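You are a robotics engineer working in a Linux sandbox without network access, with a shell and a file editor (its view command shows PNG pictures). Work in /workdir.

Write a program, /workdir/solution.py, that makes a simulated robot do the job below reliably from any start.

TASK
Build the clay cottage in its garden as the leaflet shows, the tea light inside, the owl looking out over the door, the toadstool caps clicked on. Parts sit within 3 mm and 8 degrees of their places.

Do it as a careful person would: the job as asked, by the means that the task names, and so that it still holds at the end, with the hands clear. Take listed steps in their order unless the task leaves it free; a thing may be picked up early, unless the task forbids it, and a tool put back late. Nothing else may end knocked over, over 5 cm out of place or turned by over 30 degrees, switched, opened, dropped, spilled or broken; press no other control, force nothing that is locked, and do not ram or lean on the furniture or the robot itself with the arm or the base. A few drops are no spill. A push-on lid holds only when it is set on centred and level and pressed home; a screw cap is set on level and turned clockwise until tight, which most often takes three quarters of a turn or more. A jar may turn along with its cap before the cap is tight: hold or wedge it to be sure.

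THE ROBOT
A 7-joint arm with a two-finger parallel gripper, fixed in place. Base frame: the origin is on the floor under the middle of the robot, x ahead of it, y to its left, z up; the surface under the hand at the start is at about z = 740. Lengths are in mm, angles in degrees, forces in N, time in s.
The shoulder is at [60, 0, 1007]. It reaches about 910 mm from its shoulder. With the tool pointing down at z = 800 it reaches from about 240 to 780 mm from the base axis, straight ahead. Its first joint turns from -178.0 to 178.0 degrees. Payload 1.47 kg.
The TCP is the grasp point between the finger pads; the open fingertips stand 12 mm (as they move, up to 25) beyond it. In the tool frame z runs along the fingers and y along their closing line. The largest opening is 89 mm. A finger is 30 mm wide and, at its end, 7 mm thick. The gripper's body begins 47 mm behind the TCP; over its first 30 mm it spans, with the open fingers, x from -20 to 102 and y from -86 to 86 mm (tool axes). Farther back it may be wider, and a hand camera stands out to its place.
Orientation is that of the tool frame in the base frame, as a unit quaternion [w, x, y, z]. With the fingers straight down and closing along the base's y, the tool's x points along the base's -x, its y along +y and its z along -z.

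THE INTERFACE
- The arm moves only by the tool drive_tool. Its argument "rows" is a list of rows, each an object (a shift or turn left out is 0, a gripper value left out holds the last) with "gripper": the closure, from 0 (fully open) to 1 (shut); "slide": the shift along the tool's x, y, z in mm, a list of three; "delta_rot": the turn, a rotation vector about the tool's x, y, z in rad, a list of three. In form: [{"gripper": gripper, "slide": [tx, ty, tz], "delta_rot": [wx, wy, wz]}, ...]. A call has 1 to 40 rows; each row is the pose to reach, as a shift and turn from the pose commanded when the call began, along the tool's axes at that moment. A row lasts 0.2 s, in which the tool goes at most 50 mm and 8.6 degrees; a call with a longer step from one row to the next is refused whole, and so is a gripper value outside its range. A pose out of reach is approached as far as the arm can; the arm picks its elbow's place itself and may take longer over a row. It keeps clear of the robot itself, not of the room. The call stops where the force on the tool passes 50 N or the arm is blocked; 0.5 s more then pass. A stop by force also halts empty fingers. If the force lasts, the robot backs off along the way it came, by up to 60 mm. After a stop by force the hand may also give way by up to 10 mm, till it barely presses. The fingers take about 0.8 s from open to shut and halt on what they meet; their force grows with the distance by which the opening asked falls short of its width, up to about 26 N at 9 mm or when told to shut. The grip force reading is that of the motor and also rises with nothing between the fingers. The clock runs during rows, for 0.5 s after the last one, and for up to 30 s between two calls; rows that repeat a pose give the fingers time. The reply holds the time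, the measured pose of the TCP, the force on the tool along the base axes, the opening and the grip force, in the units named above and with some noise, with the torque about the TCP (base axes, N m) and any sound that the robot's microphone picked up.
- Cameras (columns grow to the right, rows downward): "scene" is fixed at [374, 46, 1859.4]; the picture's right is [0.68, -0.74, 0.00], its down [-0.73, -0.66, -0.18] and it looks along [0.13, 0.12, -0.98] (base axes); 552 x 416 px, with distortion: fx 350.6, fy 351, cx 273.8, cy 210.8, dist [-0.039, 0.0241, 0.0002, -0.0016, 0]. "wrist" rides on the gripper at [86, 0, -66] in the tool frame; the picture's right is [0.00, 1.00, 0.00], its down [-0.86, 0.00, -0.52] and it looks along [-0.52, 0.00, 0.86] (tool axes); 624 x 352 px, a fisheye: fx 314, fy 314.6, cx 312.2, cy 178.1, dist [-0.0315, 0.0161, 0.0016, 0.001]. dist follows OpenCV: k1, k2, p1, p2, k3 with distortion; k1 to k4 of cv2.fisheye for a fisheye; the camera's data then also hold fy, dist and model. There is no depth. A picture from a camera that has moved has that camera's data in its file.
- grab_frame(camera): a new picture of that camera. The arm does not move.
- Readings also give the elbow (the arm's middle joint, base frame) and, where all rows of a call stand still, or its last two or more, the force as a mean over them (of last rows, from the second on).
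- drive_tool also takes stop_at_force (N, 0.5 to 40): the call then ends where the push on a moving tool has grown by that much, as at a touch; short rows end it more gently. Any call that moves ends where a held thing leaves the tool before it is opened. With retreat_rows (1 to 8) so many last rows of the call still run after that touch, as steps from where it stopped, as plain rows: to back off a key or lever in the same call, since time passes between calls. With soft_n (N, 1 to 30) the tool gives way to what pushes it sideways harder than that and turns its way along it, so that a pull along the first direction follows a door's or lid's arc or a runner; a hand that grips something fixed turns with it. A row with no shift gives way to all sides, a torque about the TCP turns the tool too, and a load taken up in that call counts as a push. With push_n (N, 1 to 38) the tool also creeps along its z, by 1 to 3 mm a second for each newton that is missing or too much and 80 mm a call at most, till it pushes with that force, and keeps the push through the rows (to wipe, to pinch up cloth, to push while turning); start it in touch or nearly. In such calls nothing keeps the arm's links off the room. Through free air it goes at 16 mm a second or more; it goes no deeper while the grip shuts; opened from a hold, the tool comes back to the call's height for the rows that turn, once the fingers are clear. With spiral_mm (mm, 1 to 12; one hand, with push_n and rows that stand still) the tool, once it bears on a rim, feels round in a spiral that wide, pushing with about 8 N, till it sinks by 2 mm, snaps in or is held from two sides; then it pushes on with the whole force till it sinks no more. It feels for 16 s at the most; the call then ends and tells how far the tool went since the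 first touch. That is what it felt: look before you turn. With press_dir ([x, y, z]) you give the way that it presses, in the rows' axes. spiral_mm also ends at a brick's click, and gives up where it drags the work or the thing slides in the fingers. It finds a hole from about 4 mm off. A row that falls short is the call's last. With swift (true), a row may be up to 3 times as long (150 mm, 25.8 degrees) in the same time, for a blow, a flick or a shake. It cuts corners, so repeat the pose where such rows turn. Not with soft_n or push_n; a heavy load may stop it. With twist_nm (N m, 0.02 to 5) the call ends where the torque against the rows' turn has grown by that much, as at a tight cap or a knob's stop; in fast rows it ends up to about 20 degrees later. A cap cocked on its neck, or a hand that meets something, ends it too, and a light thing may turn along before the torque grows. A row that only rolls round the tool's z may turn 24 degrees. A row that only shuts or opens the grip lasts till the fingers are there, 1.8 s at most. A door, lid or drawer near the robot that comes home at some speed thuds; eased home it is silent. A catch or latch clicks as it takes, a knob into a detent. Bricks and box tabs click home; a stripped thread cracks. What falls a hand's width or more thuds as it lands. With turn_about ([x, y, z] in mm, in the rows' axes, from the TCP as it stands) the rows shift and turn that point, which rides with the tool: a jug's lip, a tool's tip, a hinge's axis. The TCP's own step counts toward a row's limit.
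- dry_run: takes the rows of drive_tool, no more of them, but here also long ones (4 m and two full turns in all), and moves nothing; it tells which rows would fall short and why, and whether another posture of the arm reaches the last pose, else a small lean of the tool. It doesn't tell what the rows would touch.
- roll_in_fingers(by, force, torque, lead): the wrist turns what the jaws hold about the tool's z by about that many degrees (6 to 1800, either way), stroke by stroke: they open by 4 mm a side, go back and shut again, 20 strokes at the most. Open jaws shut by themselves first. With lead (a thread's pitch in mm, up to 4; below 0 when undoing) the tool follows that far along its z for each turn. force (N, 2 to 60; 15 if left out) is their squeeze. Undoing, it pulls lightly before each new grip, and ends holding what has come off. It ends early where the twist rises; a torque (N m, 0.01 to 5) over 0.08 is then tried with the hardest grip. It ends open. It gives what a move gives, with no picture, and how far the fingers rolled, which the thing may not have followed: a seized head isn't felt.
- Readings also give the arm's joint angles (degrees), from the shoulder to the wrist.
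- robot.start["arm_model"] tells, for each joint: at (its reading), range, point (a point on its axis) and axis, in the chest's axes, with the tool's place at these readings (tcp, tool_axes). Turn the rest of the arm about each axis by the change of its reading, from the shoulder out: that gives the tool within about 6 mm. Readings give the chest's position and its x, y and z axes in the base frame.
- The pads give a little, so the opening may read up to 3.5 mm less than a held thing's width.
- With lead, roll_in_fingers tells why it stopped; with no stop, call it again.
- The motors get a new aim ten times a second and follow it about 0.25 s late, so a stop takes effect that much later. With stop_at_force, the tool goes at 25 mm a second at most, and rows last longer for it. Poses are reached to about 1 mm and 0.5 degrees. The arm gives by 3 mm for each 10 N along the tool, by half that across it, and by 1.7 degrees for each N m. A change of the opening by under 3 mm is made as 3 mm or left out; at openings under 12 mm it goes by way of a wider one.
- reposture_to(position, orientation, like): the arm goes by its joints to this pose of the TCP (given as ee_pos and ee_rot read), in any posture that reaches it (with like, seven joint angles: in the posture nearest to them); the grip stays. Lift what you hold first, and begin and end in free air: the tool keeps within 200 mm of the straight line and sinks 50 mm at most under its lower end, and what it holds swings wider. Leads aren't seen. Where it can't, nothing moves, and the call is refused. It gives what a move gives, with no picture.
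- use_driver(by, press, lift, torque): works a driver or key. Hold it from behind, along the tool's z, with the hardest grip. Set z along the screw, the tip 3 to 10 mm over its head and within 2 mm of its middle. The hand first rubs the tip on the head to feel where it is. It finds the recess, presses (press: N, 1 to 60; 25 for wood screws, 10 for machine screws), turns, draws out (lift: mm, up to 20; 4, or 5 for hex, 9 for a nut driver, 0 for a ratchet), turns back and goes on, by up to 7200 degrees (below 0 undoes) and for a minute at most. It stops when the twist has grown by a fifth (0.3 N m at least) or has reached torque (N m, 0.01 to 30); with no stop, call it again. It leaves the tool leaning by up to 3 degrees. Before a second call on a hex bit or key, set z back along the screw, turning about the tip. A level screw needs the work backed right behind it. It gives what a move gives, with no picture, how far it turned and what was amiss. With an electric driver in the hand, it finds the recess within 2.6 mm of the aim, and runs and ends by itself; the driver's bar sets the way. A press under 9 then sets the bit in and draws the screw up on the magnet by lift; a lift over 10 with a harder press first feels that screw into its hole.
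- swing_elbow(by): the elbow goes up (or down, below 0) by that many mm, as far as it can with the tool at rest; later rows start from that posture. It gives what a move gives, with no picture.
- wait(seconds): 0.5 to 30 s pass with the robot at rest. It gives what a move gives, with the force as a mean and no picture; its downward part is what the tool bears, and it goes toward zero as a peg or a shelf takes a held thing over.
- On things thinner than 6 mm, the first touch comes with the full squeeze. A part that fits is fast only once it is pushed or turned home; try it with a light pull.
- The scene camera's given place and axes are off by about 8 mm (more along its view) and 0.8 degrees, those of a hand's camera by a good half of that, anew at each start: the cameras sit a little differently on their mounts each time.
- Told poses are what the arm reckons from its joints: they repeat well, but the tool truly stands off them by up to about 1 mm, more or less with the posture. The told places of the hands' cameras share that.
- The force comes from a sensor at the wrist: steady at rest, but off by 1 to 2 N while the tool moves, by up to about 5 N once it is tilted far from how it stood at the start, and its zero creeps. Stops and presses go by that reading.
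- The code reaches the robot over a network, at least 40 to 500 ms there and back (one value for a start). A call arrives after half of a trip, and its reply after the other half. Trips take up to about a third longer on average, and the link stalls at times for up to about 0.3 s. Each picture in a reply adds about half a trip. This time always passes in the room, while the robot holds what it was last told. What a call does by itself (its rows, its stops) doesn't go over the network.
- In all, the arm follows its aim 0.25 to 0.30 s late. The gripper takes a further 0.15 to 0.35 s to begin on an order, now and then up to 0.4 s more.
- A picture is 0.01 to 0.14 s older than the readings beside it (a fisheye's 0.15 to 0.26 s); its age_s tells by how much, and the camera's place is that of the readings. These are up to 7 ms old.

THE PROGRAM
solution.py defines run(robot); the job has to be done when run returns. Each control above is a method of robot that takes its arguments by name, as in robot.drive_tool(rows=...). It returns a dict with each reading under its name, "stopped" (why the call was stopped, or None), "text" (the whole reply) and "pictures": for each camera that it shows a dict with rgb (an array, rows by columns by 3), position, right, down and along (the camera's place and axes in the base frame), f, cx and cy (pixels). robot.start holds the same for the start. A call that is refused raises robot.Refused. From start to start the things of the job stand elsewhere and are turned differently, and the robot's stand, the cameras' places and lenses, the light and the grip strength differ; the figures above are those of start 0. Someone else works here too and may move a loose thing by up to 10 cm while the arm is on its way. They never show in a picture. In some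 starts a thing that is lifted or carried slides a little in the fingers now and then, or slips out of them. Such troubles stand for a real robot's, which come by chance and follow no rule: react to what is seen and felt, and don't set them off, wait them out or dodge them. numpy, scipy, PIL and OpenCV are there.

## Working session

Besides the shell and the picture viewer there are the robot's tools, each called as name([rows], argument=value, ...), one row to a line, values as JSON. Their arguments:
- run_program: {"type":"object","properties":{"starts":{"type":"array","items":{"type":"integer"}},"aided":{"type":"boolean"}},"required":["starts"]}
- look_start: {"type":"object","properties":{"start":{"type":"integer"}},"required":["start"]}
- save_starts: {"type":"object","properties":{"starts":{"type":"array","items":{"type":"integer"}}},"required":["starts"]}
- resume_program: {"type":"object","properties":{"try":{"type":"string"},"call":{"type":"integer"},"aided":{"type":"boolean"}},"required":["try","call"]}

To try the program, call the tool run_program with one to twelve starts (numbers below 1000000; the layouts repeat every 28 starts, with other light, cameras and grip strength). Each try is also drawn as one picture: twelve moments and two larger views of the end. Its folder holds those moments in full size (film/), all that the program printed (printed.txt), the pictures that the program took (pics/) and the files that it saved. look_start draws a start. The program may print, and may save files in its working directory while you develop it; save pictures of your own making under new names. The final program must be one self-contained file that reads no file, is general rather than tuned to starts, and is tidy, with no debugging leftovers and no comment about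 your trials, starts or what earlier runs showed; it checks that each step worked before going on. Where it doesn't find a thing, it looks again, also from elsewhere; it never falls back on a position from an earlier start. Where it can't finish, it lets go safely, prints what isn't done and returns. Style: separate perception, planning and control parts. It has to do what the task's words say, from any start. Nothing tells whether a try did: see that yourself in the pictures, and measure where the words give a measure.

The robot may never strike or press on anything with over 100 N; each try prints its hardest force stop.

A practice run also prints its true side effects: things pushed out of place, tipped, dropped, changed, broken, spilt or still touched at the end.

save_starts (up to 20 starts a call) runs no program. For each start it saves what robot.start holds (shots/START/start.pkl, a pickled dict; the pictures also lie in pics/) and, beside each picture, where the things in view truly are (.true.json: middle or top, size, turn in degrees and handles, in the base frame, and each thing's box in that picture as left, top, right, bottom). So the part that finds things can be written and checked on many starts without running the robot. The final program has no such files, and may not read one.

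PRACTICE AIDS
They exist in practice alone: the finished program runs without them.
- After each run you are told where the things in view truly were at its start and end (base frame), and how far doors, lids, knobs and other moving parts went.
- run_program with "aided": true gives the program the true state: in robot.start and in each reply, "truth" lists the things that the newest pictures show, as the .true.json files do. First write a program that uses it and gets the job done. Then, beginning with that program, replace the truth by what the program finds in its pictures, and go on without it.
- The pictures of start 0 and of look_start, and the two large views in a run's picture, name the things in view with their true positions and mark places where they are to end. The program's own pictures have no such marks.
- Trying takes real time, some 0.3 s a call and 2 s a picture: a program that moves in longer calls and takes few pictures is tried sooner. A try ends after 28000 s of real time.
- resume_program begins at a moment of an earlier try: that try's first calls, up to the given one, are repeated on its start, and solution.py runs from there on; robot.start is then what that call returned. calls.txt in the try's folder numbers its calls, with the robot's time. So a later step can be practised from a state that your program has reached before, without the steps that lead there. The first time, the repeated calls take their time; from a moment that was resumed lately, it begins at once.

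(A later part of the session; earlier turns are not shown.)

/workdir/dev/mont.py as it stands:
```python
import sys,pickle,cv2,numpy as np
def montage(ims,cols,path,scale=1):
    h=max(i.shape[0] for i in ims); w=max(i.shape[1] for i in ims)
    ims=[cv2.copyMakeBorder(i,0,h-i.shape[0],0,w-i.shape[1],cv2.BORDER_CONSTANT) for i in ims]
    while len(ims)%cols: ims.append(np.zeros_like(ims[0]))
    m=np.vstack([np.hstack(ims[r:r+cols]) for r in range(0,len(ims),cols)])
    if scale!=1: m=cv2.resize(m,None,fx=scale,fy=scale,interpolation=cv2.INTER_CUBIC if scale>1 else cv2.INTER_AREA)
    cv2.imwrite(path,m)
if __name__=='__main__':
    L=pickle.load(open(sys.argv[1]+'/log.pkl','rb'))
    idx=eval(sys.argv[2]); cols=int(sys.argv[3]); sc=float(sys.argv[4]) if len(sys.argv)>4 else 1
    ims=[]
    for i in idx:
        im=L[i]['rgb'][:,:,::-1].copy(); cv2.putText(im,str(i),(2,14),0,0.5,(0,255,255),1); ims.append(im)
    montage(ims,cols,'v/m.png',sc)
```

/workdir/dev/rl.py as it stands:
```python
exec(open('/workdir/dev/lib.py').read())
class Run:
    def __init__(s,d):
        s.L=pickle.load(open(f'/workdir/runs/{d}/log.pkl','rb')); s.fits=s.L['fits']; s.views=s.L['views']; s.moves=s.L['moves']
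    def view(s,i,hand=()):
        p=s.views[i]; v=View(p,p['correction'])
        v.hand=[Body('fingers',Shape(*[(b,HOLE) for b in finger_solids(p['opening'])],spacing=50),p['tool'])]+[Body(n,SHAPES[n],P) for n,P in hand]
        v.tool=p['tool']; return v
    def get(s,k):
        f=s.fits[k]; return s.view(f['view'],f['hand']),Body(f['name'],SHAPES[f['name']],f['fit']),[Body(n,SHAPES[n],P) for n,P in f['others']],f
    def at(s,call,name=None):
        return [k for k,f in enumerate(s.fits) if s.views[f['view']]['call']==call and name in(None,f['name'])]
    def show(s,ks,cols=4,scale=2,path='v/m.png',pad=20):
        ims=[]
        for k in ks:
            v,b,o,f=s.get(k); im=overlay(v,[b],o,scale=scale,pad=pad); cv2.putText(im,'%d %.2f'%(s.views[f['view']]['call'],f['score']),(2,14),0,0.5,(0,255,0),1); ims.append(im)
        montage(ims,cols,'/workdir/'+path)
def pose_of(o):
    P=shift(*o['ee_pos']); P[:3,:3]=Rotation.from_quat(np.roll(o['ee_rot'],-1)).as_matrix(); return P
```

View /workdir/v/m.png

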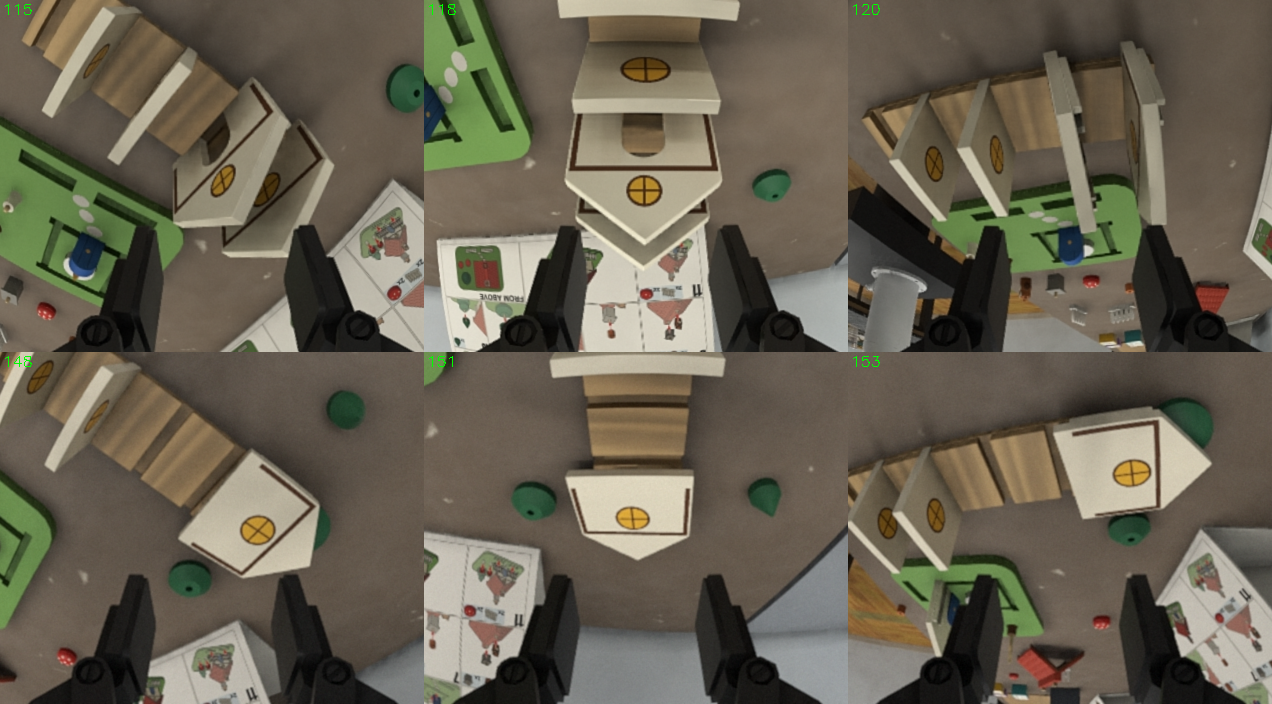

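```bash
cd /workdir && ls && wc -l src/* && cat dev/lib.py && cat dev/t_fall.py
```

```text
dev
pics
runs
shots
solution.py
src
start0
v
  158 src/a_geometry.py
  204 src/b_kit.py
  292 src/c_vision.py
  273 src/d_search.py
  324 src/e_planning.py
  644 src/f_control.py
 1895 total
import pickle,sys,time,json,glob
sys.path.insert(0,'/workdir/dev')
from mont import montage
for _f in sorted(glob.glob('/workdir/src/*.py')): exec(compile(open(_f).read(),_f,'exec'))
np.set_printoptions(precision=2,suppress=True,linewidth=170)
NAMES={'garden plate':'plate','electric tea light':'tea light','cottage door':'door','doorway gable':'doorway gable','cottage side wall':'side wall','window gable':'window gable','cottage roof':'roof','chimney':'chimney','chimney pot':'chimney pot','little owl':'owl','large fir tier':'large tier','medium fir tier':'medium tier','small fir tier':'small tier','picket fence':'fence'}
def true_body(t):
    n=NAMES[t['name']]; P=shift(t['centre'][0],t['centre'][1],t['foot_top_z'][0])@turn(z=t['yaw'])
    if 'gable' in n: P=P@shift(y=-2.4)
    return Body(n,SHAPES[n],P)
def overlay(v,bodies,others=(),scale=3,pad=12,gamma=0.8):
    E=[Edges(v,b,[o for o in list(bodies)+list(others) if o is not b],5,b.pose,most=3000) for b in bodies]
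    px=np.vstack([e.pixels for e in E])
    if not len(px): return np.zeros((10,10,3),np.uint8)
    lo=np.maximum(px.min(0)-pad,0).astype(int); hi=np.minimum(px.max(0)+pad,v.size).astype(int)
    im=(255*(v.rgb[lo[1]:hi[1],lo[0]:hi[0],::-1]/255)**gamma).astype(np.uint8)
    im=cv2.resize(im,None,fx=scale,fy=scale,interpolation=cv2.INTER_CUBIC)
    for e,b in zip(E,bodies):
        if not len(e): continue
        er,st=e.match(e.offset_at(b.pose),1.0)
        for p,a,s in zip(e.pixels,er,st):
            c=(0,255,255) if abs(a)<0.8 and s>0.4 else (255,0,255)
            cv2.circle(im,tuple((((p-lo+0.5)*scale-0.5)*16).astype(int)),14,c,-1,cv2.LINE_AA,4)
    return im
exec(open('/workdir/dev/rl.py').read())
import time
def case(r,nm,calls):
    R=Run(r); f=[f for f in R.fits if f['name']==nm][-1]
    body=Body(nm,SHAPES[nm],f['pose']); others=[Body(n,SHAPES[n],P) for n,P in f['others']]
    idx=[i for i,v in enumerate(R.views) if v['call'] in calls]; views=[R.view(i) for i in idx]
    plate=[o for o in others if o.name=='plate'][0]; tab=table_tone([R.view(i) for i in range(10)],plate)
    maps=[ColourMap(v,tab) for v in views]; t=time.time()
    fit=search_toppled(body,maps,others); b=body.at(fit.pose)
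    T=[t for i in idx for t in R.views[i]['truth'] or [] if t['name']==nm][-1]
    print(r,round(time.time()-t,1),'s',fit.score,b.middle,tilt_of(b.pose),difference(body.pose,b.pose),T['centre'],T['tilt'])
    S=Silhouette(body,maps,others)
    ims=[cv2.resize(overlay(v,[b],others,scale=1,pad=30),(210,160)) for v in views]
    return ims+[cv2.resize(np.dstack([np.clip(128+e*190,0,255).astype(np.uint8)]*3),(210,160)) for v,e in S.evidence]
ims=case('031_start163','doorway gable',(115,118,120))+case('031_start156','window gable',(148,151,153))
montage(ims,6,'/workdir/v/m.png')
```

```bash
cd /workdir && cat src/f_control.py
```

```text
# ======================================================================================
# Control: the arm, the camera, and moving about among the things.
# ======================================================================================


class Trouble(Exception):
    """Something did not go as planned."""


class OutOfReach(Trouble):
    """The arm fell short of a pose."""


class Arm:
    """Moves the tool to poses in the base frame and keeps the latest readings.

    Rows count from the commanded pose, which is never told: it is reckoned here as aim.
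    """

    LAG = np.array([0.8, 0.8, 0.8, 0.33, 0.33, 0.33])

    def __init__(self, robot):
        self.robot, self.sounds = robot, ""
        self._read(robot.start)
        self.aim = self.pose

    def _read(self, reply):
        self.pose = shift(*reply["ee_pos"])
        self.pose[:3, :3] = Rotation.from_quat(np.roll(reply["ee_rot"], -1)).as_matrix()
        self.opening, self.joints, self.stopped = reply["opening"], reply["joint angles"], reply["stopped"]
        self.fell_short = "out of reach" in reply["text"]
        self.sounds += reply.get("heard") or ""
        note(reply=reply)

    def _call(self, control, **arguments):
        try:
            self._read(control(**arguments))
        except self.robot.Refused as refusal:
            raise Trouble(f"a move was refused ({refusal})") from None

    def _reckon(self, poses):
        aim = poses[-1]
        if self.stopped:
            aim = min(poses, key=lambda pose: np.linalg.norm(difference(pose, self.pose)))
            way = unit(poses[-1][:3, 3] - poses[len(poses) // 2 - 1][:3, 3])
            aim = shift(*way * (way @ (self.pose - aim)[:3, 3])) @ aim
        lag = difference(aim, self.pose)
        self.aim = aim @ step(lag - np.clip(lag * (0.9, 0.9, 0.9, 1, 1, 1), -self.LAG, self.LAG))

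    def drive(self, poses, opening=None, **options):
        """Runs one row for each pose; tells whether nothing stopped them."""
        for first in range(0, len(poses), 40):
            rows, some = [], poses[first:first + 40]
            for pose in some:
                delta = difference(self.aim, pose)
                rows.append({"slide": delta[:3].tolist(), "delta_rot": np.radians(delta[3:]).tolist()})
                if opening is not None:
                    rows[-1]["gripper"] = float(np.clip(1 - opening / 89, 0, 1))
            self._call(self.robot.drive_tool, rows=rows, **options)
            self._reckon([self.aim] + some)
            if self.stopped:
                return False
            if self.fell_short and np.abs(difference(some[-1], self.pose)).max() > 3:
                raise OutOfReach("the arm fell short")
        return True

    def follow(self, path, speed=40.0, opening=None):
        poses = timed([self.aim] + list(path), speed)
        if not self.drive(poses + poses[-1:] * 2, opening):
            raise Trouble(f"the arm was stopped ({self.stopped})")

    def lift(self, height, speed):
        self.follow(rise(self.aim, self.aim[2, 3] + height)[1:], speed)

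    def sink(self, goal, point, speed, force):
        """Feels its way straight down until a point that rides with the tool is where it would be at goal.

        Tells whether it touched something on the way.
        """
        x, y, z = apply(goal, point) - self.pose[:3, :3] @ point - self.aim[:3, 3]
        heights = np.r_[0, np.linspace(0, z, int(abs(z) / speed) + 2), z]
        return not self.drive([shift(x, y, height) @ self.aim for height in heights], stop_at_force=force)

    def set_opening(self, opening):
        self.drive([self.aim] * 2, opening)

    def reposture(self, pose, joints):
        orientation = np.roll(Rotation.from_matrix(pose[:3, :3]).as_quat(), 1)
        self._call(self.robot.reposture_to, position=pose[:3, 3].tolist(), orientation=orientation.tolist(),
                   like=[float(angle) for angle in joints])
        self._reckon([pose])


class Camera:
    """The camera on the hand, with what has been learnt about its mount and its colours."""

    def __init__(self, robot, arm):
        self.robot, self.arm = robot, arm
        self.mount = inverse(arm.pose) @ View(robot.start["pictures"]["wrist"]).told
        self.correction, self.table = np.eye(4), tone_of(TABLE_COLOUR)

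    def view(self):
        view = View(self.robot.grab_frame(camera="wrist")["pictures"]["wrist"], self.correction)
        self.arm.pose = view.told @ inverse(self.mount)
        fingers = Shape(*[(part, HOLE) for part in finger_solids(self.arm.opening)], spacing=50)
        view.hand = [Body("fingers", fingers, self.arm.pose)]
        return view

    def maps(self, views):
        return [ColourMap(view, self.table) for view in views]


class World:
    """What stands on the table, as far as it is known, and which seats have their parts."""

    def __init__(self):
        self.standing, self.seated = [], {}

    def bodies(self, *apart):
        return [body for thing in self.standing for body in thing.with_riders() if body not in apart]

    def named(self, name):
        return next((body for body in self.bodies() if body.name == name), None)

    def loose(self, name):
        return [body for body in self.bodies(*self.seated.values()) if body.name == name]

    def missing(self, name):
        return sum(seat.name == name and seat not in self.seated for seat in SEATS) - len(self.loose(name))

    def support(self, part):
        """The body on which a part stands; None for the table."""
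        return next((body for body in self.bodies() if part in body.riders), None)

    def add(self, part, support=None):
        (support.riders if support else self.standing).append(part)

    def remove(self, part):
        support = self.support(part)
        (support.riders if support else self.standing).remove(part)

    def terrain(self, *apart):
        return Terrain(self.bodies(*apart))


class Pilot:
    """Brings the hand, and the body that it holds in the tool frame, from place to place without a touch."""

    REST_RADIUS, REST_HEIGHT, MOST_WINDING = 400.0, 1110.0, 35.0

    def __init__(self, arm, camera, world):
        self.arm, self.camera, self.world = arm, camera, world
        self.held = None

    def _points(self, opening):
        points = hand_points(round(max(self.arm.opening, opening or 0)))
        return np.vstack([points, apply(self.held.pose, self.held.shape.points)]) if self.held else points

    def _fly(self, goal, opening):
        legs = plan_route(self.arm.aim, self.arm.joints[6], goal, self.world.terrain(), self._points(opening))
        if legs is None:
            raise Trouble("there is no clear way")
        for leg, new_opening in zip(legs, (None, opening, opening)):
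            if np.abs(difference(leg[0], leg[-1])).max() > 0.5 or len(leg) > 2:
                self.arm.follow(leg[1:], opening=new_opening)

    def travel(self, goal, opening=None):
        try:
            self._fly(goal, opening)
        except OutOfReach:
            self.rest()
            self._fly(goal, opening)

    def rest(self):
        """Goes up and back from the work, into a plain posture."""
        with contextlib.suppress(OutOfReach):
            self.arm.lift(max(self.REST_HEIGHT - self.arm.aim[2, 3], 1), 40.0)
        azimuth, twist = azimuth_of(self.arm.aim[:3, 3]), np.clip(self.arm.joints[6], -120, 120)
        self.arm.reposture(from_polar(azimuth, self.REST_RADIUS, self.REST_HEIGHT, 0, 0, twist),
                           [azimuth, 0, 0, 100, 0, 80, twist])

    def unwind(self):
        """The arm's spare joint winds up as it works, and would bring the others to their stops."""
        if abs(self.arm.joints[2]) > self.MOST_WINDING:
            self.rest()

    def look_at(self, point, distance, like=None, opening=None):
        like = self.arm.aim if like is None else like
        pose = plan_look(point, distance, like, self.camera.mount, self.world.terrain(), self._points(opening))
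        if pose is None:
            raise Trouble("there is no place to look from")
        self.travel(pose, opening)
        return self.camera.view()


# ======================================================================================
# Control: looking for things, and keeping the world up to date.
# ======================================================================================


class Scout:
    """Decides where to look, and enters what it sees in the world."""

    # A sweep looks straight down from an outer and an inner ring: the tool's radius and its azimuths.
    RINGS = ((590, range(90, -61, -30)), (420, range(-45, 91, 45)))
    SWEEP_HEIGHT, SWEEP_LEAN, SWEEP_OFFSETS = 1130, -31, (0, -15, 10)
    LIKELY, FOUND, SURE, SEEN = 0.3, 0.48, 0.58, 0.35

    def __init__(self, pilot):
        self.pilot, self.arm, self.camera, self.world = pilot, pilot.arm, pilot.camera, pilot.world
        self.views, self.offsets = [], itertools.cycle(self.SWEEP_OFFSETS)

    def sweep(self):
        """Takes views of the whole table, each time from other places than the last."""
        self.views, offset = [], next(self.offsets)
        for radius, azimuths in self.RINGS:
            for azimuth in azimuths:
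                pose = from_polar(azimuth + offset, radius, self.SWEEP_HEIGHT, 0, self.SWEEP_LEAN, 0)
                self.pilot.travel(pose, FULL_OPENING)
                self.views.append(self.camera.view())

    def survey(self):
        """Finds the plate, learns the camera's true place from it, and then finds everything else."""
        for _ in self.SWEEP_OFFSETS:
            self.sweep()
            found = search(new_body("plate"), self.camera.maps(self.views), [], most=2)
            note("plate", [round(float(s.score), 2) for s in found])
            if found and found[0].score > self.LIKELY:
                break
        else:
            raise Trouble("the garden plate is not to be found")
        plate = found[0].body
        self.world.add(plate)
        self.camera.table = table_tone(self.views, plate)
        leaflet = search_leaflet(self.camera.maps(self.views), [plate])[0].body
        self.world.add(leaflet)
        self.calibrate(plate)
        leaflet.move_to(search_leaflet(self.camera.maps(self.views), [plate])[0].body.pose)
        self.find_missing()
        for _ in self.SWEEP_OFFSETS[1:]:
            if any(self.world.missing(name) for name in PARTS):
                self.take_stock()

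    def calibrate(self, plate):
        views = []
        for twist, lean in ((-130, 0), (-65, -25), (0, 0), (65, -25), (130, 0)):
            like = from_polar(azimuth_of(plate.middle), 0, 0, 0, 0, twist) @ turn(y=-lean)
            views.append(self.pilot.look_at(plate.pose[:3, 3], 270, like))
        self.camera.correction, pose = calibrate_camera(views + self.views, plate)
        plate.move_to(pose)
        note("calibration", difference(np.eye(4), self.camera.correction), pose[:3, 3], yaw_of(pose))

    def find_missing(self):
        maps = self.camera.maps(self.views)
        if not self.world.named("rack"):
            rack = new_body("rack")
            rack.riders = [new_body(name, shift(0, slot * RACK_PITCH, RACK_FLOOR)) for name, slot in RACKED]
            found = search(rack.as_one(), maps, self.world.bodies())
            note("rack", [round(float(s.score), 2) for s in found])
            if found and found[0].score > self.LIKELY:
                rack.move_to(found[0].body.pose)
                self.world.add(rack)
        doubtful = []
        for name in filter(self.world.missing, PARTS):
            found = search(new_body(name), maps, self.world.bodies())
            note(name, [round(float(s.score), 2) for s in found], found[0].body.pose[:2, 3] if found else "")
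            for sighting in found[:self.world.missing(name)]:
                if sighting.score > self.SURE:
                    self.world.add(sighting.body)
                elif sighting.score > self.LIKELY:
                    doubtful.append(sighting.body)
        for body in doubtful:
            self.look_closer(body)

    def look_closer(self, body):
        """Enters a body in the world if nearer views bear it out."""
        views = [self.pilot.look_at(body.middle, 260, turn(z=turned) @ self.arm.aim) for turned in (0, 60)]
        sighting = confirm(body, self.camera.maps(views), self.world.bodies())
        note("CLOSER", body.name, round(float(sighting.score), 2))
        if sighting.score > self.FOUND:
            self.world.add(sighting.body)

    def take_stock(self):
        """Looks over the table again: forgets what is gone from its place, and finds it anew."""
        self.sweep()
        maps = self.camera.maps(self.views)
        for body in list(self.world.standing):
            if body.name == "leaflet" or not showing(body, maps, self.world.bodies(*body.with_riders())):
                continue
            whole, others = body.as_one(), self.world.bodies(*body.with_riders())
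            sighting = confirm(whole, maps, others)
            note("stock", body.name, round(float(sighting.score), 2))
            if sighting.score < self.FOUND and body.name in ("plate", "rack"):
                sighting = max([sighting] + search(whole, maps, others), key=lambda sighting: sighting.score)
            if sighting.score > self.FOUND:
                body.move_to(sighting.body.pose)
            elif body.name not in ("plate", "rack"):
                self.world.remove(body)
        self.find_missing()

    def free_places(self, part):
        """Places near the plate where the table is bare and leaves room for a part and the fingers."""
        plate = self.world.named("plate")
        azimuth = azimuth_of(plate.middle)
        places = np.array([from_polar(azimuth + side, radius, TABLE_Z, 0, 0, 0)[:3, 3]
                           for side in range(-75, 76, 5) for radius in (380, 440, 500, 560)])
        disc = lathe([(share * (part.shape.radius + 35), 0) for share in (0.4, 0.8, 1.2, 1.6, 2)])
        bare = table_plan(self.camera.maps(self.views), lambda m: m.bare, places[:, None] + disc).mean(1)
        room = self.world.terrain(part).room([shift(*place) for place in places], disc + (0, 0, 1))
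        places = places[(bare > 0.8) & (room >= 12)]
        return places[np.argsort(np.linalg.norm(places - part.middle, axis=1))][:6]

    def fit(self, body, view, sigmas, spans=None):
        return fit_body([view], body, self.world.bodies(body), sigmas, spans)

    def follow_up(self, body, view, reach):
        """Corrects a body's place within reach of where it is thought to be; tells whether the view shows it."""
        turning = 0 if SYMMETRY[body.name] == ROUND else min(8.0, 80 * reach / body.shape.radius)
        fit = self.fit(body, view, (reach, reach, 0.1, 0.02, 0.02, turning), (reach, reach, 0, 0, 0, turning))
        if fit.score > self.SEEN:
            body.move_to(fit.pose)
        return fit.score > self.SEEN

    def close_ups(self, part, like, opening):
        """Views of a part from nearby, from one side after the other."""
        for turned, tilted in ((0, 0), (50, -20), (-50, -20)):
            yield self.pilot.look_at(part.middle, 130 + part.shape.radius, turn(z=turned) @ like @ turn(y=tilted),
                                     max(opening, 50))

    def pinpoint(self, part, like, opening):
        """Finds exactly where a part stands, or forgets it if it is gone."""
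        rack = self.world.support(part)
        for view in self.close_ups(part, turn(z=40) @ like if rack else like, opening):
            if not rack:
                if self.follow_up(part, view, 6):
                    return
            elif self.follow_up(rack, view, 5):
                fit = self.fit(part, view, (3, 0.2, 0.02, 0.02, 0.02, 0.05), (8, 0, 0, 0, 0, 0))
                if fit.score > self.SEEN:
                    part.move_to(fit.pose)
                    return
        if not rack:
            self.world.remove(part)
        raise Trouble(f"the {part.name} is not where it was")

    def still_there(self, part):
        return self.fit(part, self.camera.view(), (0.5, 0.5, 0.3, 0.05, 0.05, 0.3)).score > self.SEEN

    def shows_seated(self, part):
        """Whether any of a few close views shows a part in its seat."""
        for view in self.close_ups(part, self.arm.aim, self.arm.opening):
            self.follow_up(self.world.named("plate"), view, 4)
            fit = self.fit(part, view, (0.3, 0.3, 0.02, 0.02, 0.02, 0.2 * (SYMMETRY[part.name] != ROUND)))
            if fit.score > self.SEEN:
                part.move_to(fit.pose)
                return True
        return False

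    def find_heading(self, part):
        """Corrects the heading of a seated part, by the middle one of what a few close views tell."""
        angles = []
        for view in self.close_ups(part, self.arm.aim, self.arm.opening):
            self.follow_up(self.world.named("plate"), view, 4)
            fit = self.fit(part, view, (0.6, 0.6, 0.1, 0.02, 0.02, 10), (0, 0, 0, 0, 0, 12))
            if fit.score > self.SEEN:
                angles.append(wrap(yaw_of(fit.pose) - yaw_of(part.pose)))
        note("HEADING", np.array(angles))
        part.move_to(part.pose @ turn(z=np.median(angles or [0])))

    def shows_stray(self, name):
        """Whether the table shows one more of a kind of part than is known."""
        self.sweep()
        found = search(new_body(name), self.camera.maps(self.views), self.world.bodies())
        return any(sighting.score > self.SURE for sighting in found)


# ======================================================================================
# Control: the work itself.
# ======================================================================================


@dataclass
class Load:
    """A part in the hand: its grip, where it came from, and the opening at which the fingers met it."""
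    part: Body
    grip: Grip
    support: Body
    origin: np.ndarray
    opening: float


class Builder:
    """Puts the kit together, part by part."""

    ATTEMPTS, PROBES, TURNS = 6, 26, 3
    HOME, BESIDE, MOST_SLIDE, ASKEW = 2.5, 3.5, 13.0, 3.5
    GENTLE, FIRM, PRESSES = 3.0, 9.0, (14, 26, 40)

    def __init__(self, robot):
        self.arm, self.world = Arm(robot), World()
        self.camera = Camera(robot, self.arm)
        self.pilot = Pilot(self.arm, self.camera, self.world)
        self.scout = Scout(self.pilot)
        self.load, self.done = None, []

    def build(self):
        self.scout.survey()
        for seat in SEATS:
            self.fill(seat)
            self.done.append(seat)

    def fill(self, seat):
        for attempt in range(self.ATTEMPTS):
            try:
                if attempt:
                    self.put_back()
                    self.pilot.rest()
                    self.scout.take_stock()
                while seat not in self.world.seated:
                    self.fetch(seat)
                self.inspect(seat)
                if seat.swivels:
                    self.straighten(seat)
                if seat.clicks:
                    self.click(self.world.seated[seat])
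                return
            except Trouble as trouble:
                print(f"{seat.name}: {trouble}")
                note("TROUBLE", trouble)
        raise Trouble(f"the {seat.name} could not be put in its place")

    def fetch(self, seat):
        """Brings a part to its seat or, if no grip suits both ends of that way, to a handier place on the table."""
        host = self.world.named(seat.host)
        target = host.pose @ seat.pose
        plans = []
        for part in self.world.loose(seat.name):
            terrain = self.world.terrain(part)
            tips = (0, 3, -3, 6, -6) if self.world.support(part) else (0,)
            direct = plan_transfer(part, [target], seat.depth, terrain, tips)
            plans.append((direct, part, host))
            if not direct or direct.cost > 2 * STAGING_COST:
                places = self.scout.free_places(part)
                plans.append((plan_staging(part, places, target, seat.depth, terrain, tips), part, None))
        if not any(transfer for transfer, _, _ in plans):
            raise Trouble("there is no way to grip it" if plans else "it is not to be seen")
        transfer, part, support = min((plan for plan in plans if plan[0]), key=lambda plan: plan[0].cost)
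        note("==", part.name, round(transfer.cost, 1), "w", transfer.grip.width, "lean", round(180 - tilt_of(transfer.grip.tool)),
             "tip", transfer.tip, "STAGING" * (support is None), [p[0] and round(float(p[0].cost), 1) for p in plans])
        self.pilot.unwind()
        self.take(part, transfer)
        if support:
            self.put(transfer.target, host, seat.depth, seat.ledge)
            part.move_to(host.pose @ seat.pose)
            self.world.seated[seat] = part
        else:
            self.put(transfer.target)
        self.withdraw(transfer.grip)

    def take(self, part, transfer):
        grip, support = transfer.grip, self.world.support(part)
        part.move_to(transfer.source)
        for _ in range(2):
            self.scout.pinpoint(part, transfer.tool_at(part.pose), transfer.opening)
            self.approach(part, transfer)
            if self.scout.still_there(part):
                break
        self.grasp(part, transfer)
        self.world.remove(part)
        astray = difference(self.arm.pose, transfer.tool_at(part.pose)) * (1, 0, 1, 0, 1, 0)
        self.pilot.held = part.at(step(astray) @ inverse(grip.tool))
        self.load = Load(part, grip, support, part.pose, self.arm.opening)
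        self.arm.sounds = ""
        self.arm.lift(12, 4.0)
        self.check_hold()

    def approach(self, part, transfer):
        self.pilot.travel(raised(transfer.tool_at(part.pose), transfer.grip.depth + 5), transfer.opening)

    def grasp(self, part, transfer):
        if self.arm.sink(transfer.tool_at(part.pose), np.zeros(3), 3.0, 4):
            raise Trouble("the fingers met something on their way down")
        self.arm.set_opening(transfer.grip.width - SQUEEZE if part.name in TAPERED else 0)
        note("gripped", self.arm.opening, transfer.grip.width, difference(transfer.tool_at(part.pose), self.arm.pose))
        if abs(self.arm.opening - transfer.grip.width) > 3.5:
            self.arm.set_opening(transfer.opening)
            raise Trouble("it is not between the fingers")

    def check_hold(self):
        if abs(self.arm.opening - self.load.opening) > 3:
            raise Trouble("it has slipped")

    def aim_at(self, support):
        """Looks past the held part at what it is to sit on."""
        view = self.camera.view()
        view.hand.append(self.pilot.held.at(self.arm.pose @ self.pilot.held.pose))
        base = self.world.named("rack" if support.name == "rack" else "plate")
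        if not self.scout.follow_up(base, view, 3):
            raise Trouble(f"the {base.name} is not where it was")
        if support is not base:
            self.scout.follow_up(support, view, 1)

    def put(self, target, support=None, depth=0.0, ledge=0.0):
        """Sets the held part down at a pose, on the table or into the guides of a support, and opens the fingers."""
        self.pilot.travel(raised(target, depth + HOVER) @ inverse(self.pilot.held.pose))
        if support:
            relative = inverse(support.pose) @ target
            self.aim_at(support)
            target = support.pose @ relative
            self.insert(target, depth + HOVER, ledge)
        else:
            self.touch_down(target, HOVER)
        self.arm.set_opening(self.load.grip.opening(RELEASE_GAP))
        self.unload(target, support)

    def unload(self, pose, support):
        self.load.part.move_to(pose)
        self.world.add(self.load.part, support)
        self.load = self.pilot.held = None

    def held_from(self, target):
        """The held part's pose in the frame of a target."""
        return inverse(target) @ self.arm.pose @ self.pilot.held.pose

    def lower(self, target, force):
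        """Lowers the held part towards a pose until it bears with a force; gives its height above that pose."""
        held = self.pilot.held
        self.arm.sink(raised(target, -6) @ inverse(held.pose), held.pose[:3, 3], 1.0, force)
        self.check_hold()
        note("lower", force, difference(target, self.arm.pose @ held.pose), self.arm.sounds)
        return self.held_from(target)[2, 3]

    def touch_down(self, target, height):
        """Brings the held part to a height above a pose, and lowers it gently from there."""
        start = raised(target, height) @ inverse(self.pilot.held.pose)
        self.arm.follow([raised(self.arm.aim, max(start[2, 3] - self.arm.aim[2, 3] - 3, 0)), start], 3.0)
        return self.lower(target, self.GENTLE)

    def insert(self, target, clear, ledge):
        """Feels for the way in: a part that stays on a rim under a push is lifted and tried a little aside.

        A part that has slid in the fingers stops short although it is home. So one that stops a little short is
        also set on the ledge beside the seat, which tells how low it hangs.
        """
        hunt, rim, home, gauged = Hunt(self.pilot.held.shape), 0.0, self.HOME, False
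        for _ in range(self.PROBES):
            offset = hunt.likeliest()
            note("probe", difference(np.eye(4), offset)[[0, 1, 5]])
            if self.touch_down(target @ offset, clear) < home:
                return
            landing, height = self.held_from(target), self.lower(target @ offset, self.FIRM)
            if height < home:
                return
            if height < rim - 6:
                hunt = Hunt(self.pilot.held.shape)
            rim, clear = height, height + 4
            if height < self.MOST_SLIDE and not gauged:
                clear, gauged = clear + ledge, True
                home += max(self.touch_down(target @ shift(y=self.BESIDE), clear) - ledge, 0)
                note("gauge", round(home - self.HOME, 1), "APPLIED" * bool(home - self.HOME > 2))
            if height > home:
                hunt.missed(offset, landing)
        raise Trouble("it does not go in")

    def withdraw(self, grip):
        self.arm.lift(grip.depth + 5, 8.0)

    def put_back(self):
        """Returns what is in the hand to where it came from; a part that has fallen is first looked for there."""
        load = self.load
        if load:
            self.arm.set_opening(0)
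            if self.arm.opening > 2.5:
                load.opening = self.arm.opening
                self.put(load.origin, load.support, *[RACK_DEPTH * bool(load.support)] * 2)
                self.withdraw(load.grip)
            else:
                self.unload(load.origin, load.support)

    def inspect(self, seat):
        """A part was felt to go home. If it can't be made out there, it must at least be nowhere else."""
        if not self.scout.shows_seated(self.world.seated[seat]):
            note("NOT SEEN SEATED")
            if self.scout.shows_stray(seat.name):
                self.world.remove(self.world.seated.pop(seat))
                raise Trouble("it has not stayed in its place")

    def straighten(self, seat):
        """Turns a part on its peg until it is seen to face its way."""
        part, host = self.world.seated[seat], self.world.named(seat.host)
        for _ in range(self.TURNS):
            self.scout.find_heading(part)
            error = wrap(yaw_of(part.pose) - yaw_of(host.pose @ seat.pose))
            transfer = plan_transfer(part, [part.pose @ turn(z=-error)], 0, self.world.terrain(part))
            note("STRAIGHTEN", round(error, 1), transfer and transfer.grip.width)
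            if abs(error) < self.ASKEW or transfer is None:
                return
            self.approach(part, transfer)
            self.grasp(part, transfer)
            self.arm.follow([transfer.tool_at(transfer.target)], 3.0)
            self.arm.set_opening(transfer.grip.opening(RELEASE_GAP))
            part.move_to(transfer.target)
            self.withdraw(transfer.grip)

    def click(self, part):
        """Presses a cap home with the shut fingertips, harder each time, until it is heard to snap."""
        tool = plan_press(part, self.world.terrain(part))
        if tool is None:
            raise Trouble("there is no room to press it")
        self.pilot.travel(raised(tool, HOVER), 0)
        stroke = press_stroke(tool)
        for force in self.PRESSES:
            self.arm.follow(stroke[:1], 3.0)
            self.arm.drive(stroke, stop_at_force=force)
            note("press", force, self.arm.sounds, difference(tool, self.arm.pose), self.arm.stopped)
            if "snap" in self.arm.sounds:
                break
        self.arm.follow([raised(tool, HOVER)], 6.0)
        if "snap" not in self.arm.sounds:
            raise Trouble("it does not click")

    def stand_clear(self):
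        """Lets go of whatever is still held, as low as it will go, and takes the hand away."""
        with contextlib.suppress(Trouble):
            self.put_back()
        with contextlib.suppress(Trouble):
            if self.load:
                self.arm.sink(raised(self.arm.aim, TABLE_Z - self.arm.aim[2, 3]), np.zeros(3), 3.0, 4)
                self.arm.set_opening(self.load.grip.opening(RELEASE_GAP))
            self.pilot.rest()


def run(robot):
    builder = Builder(robot)
    try:
        builder.build()
    except Exception as trouble:
        left = ", ".join(seat.name for seat in SEATS if seat not in builder.done)
        print(f"Stopped: {trouble}. Not done: {left}.")
    else:
        print("The cottage and its garden are built.")
    finally:
        builder.stand_clear()
```

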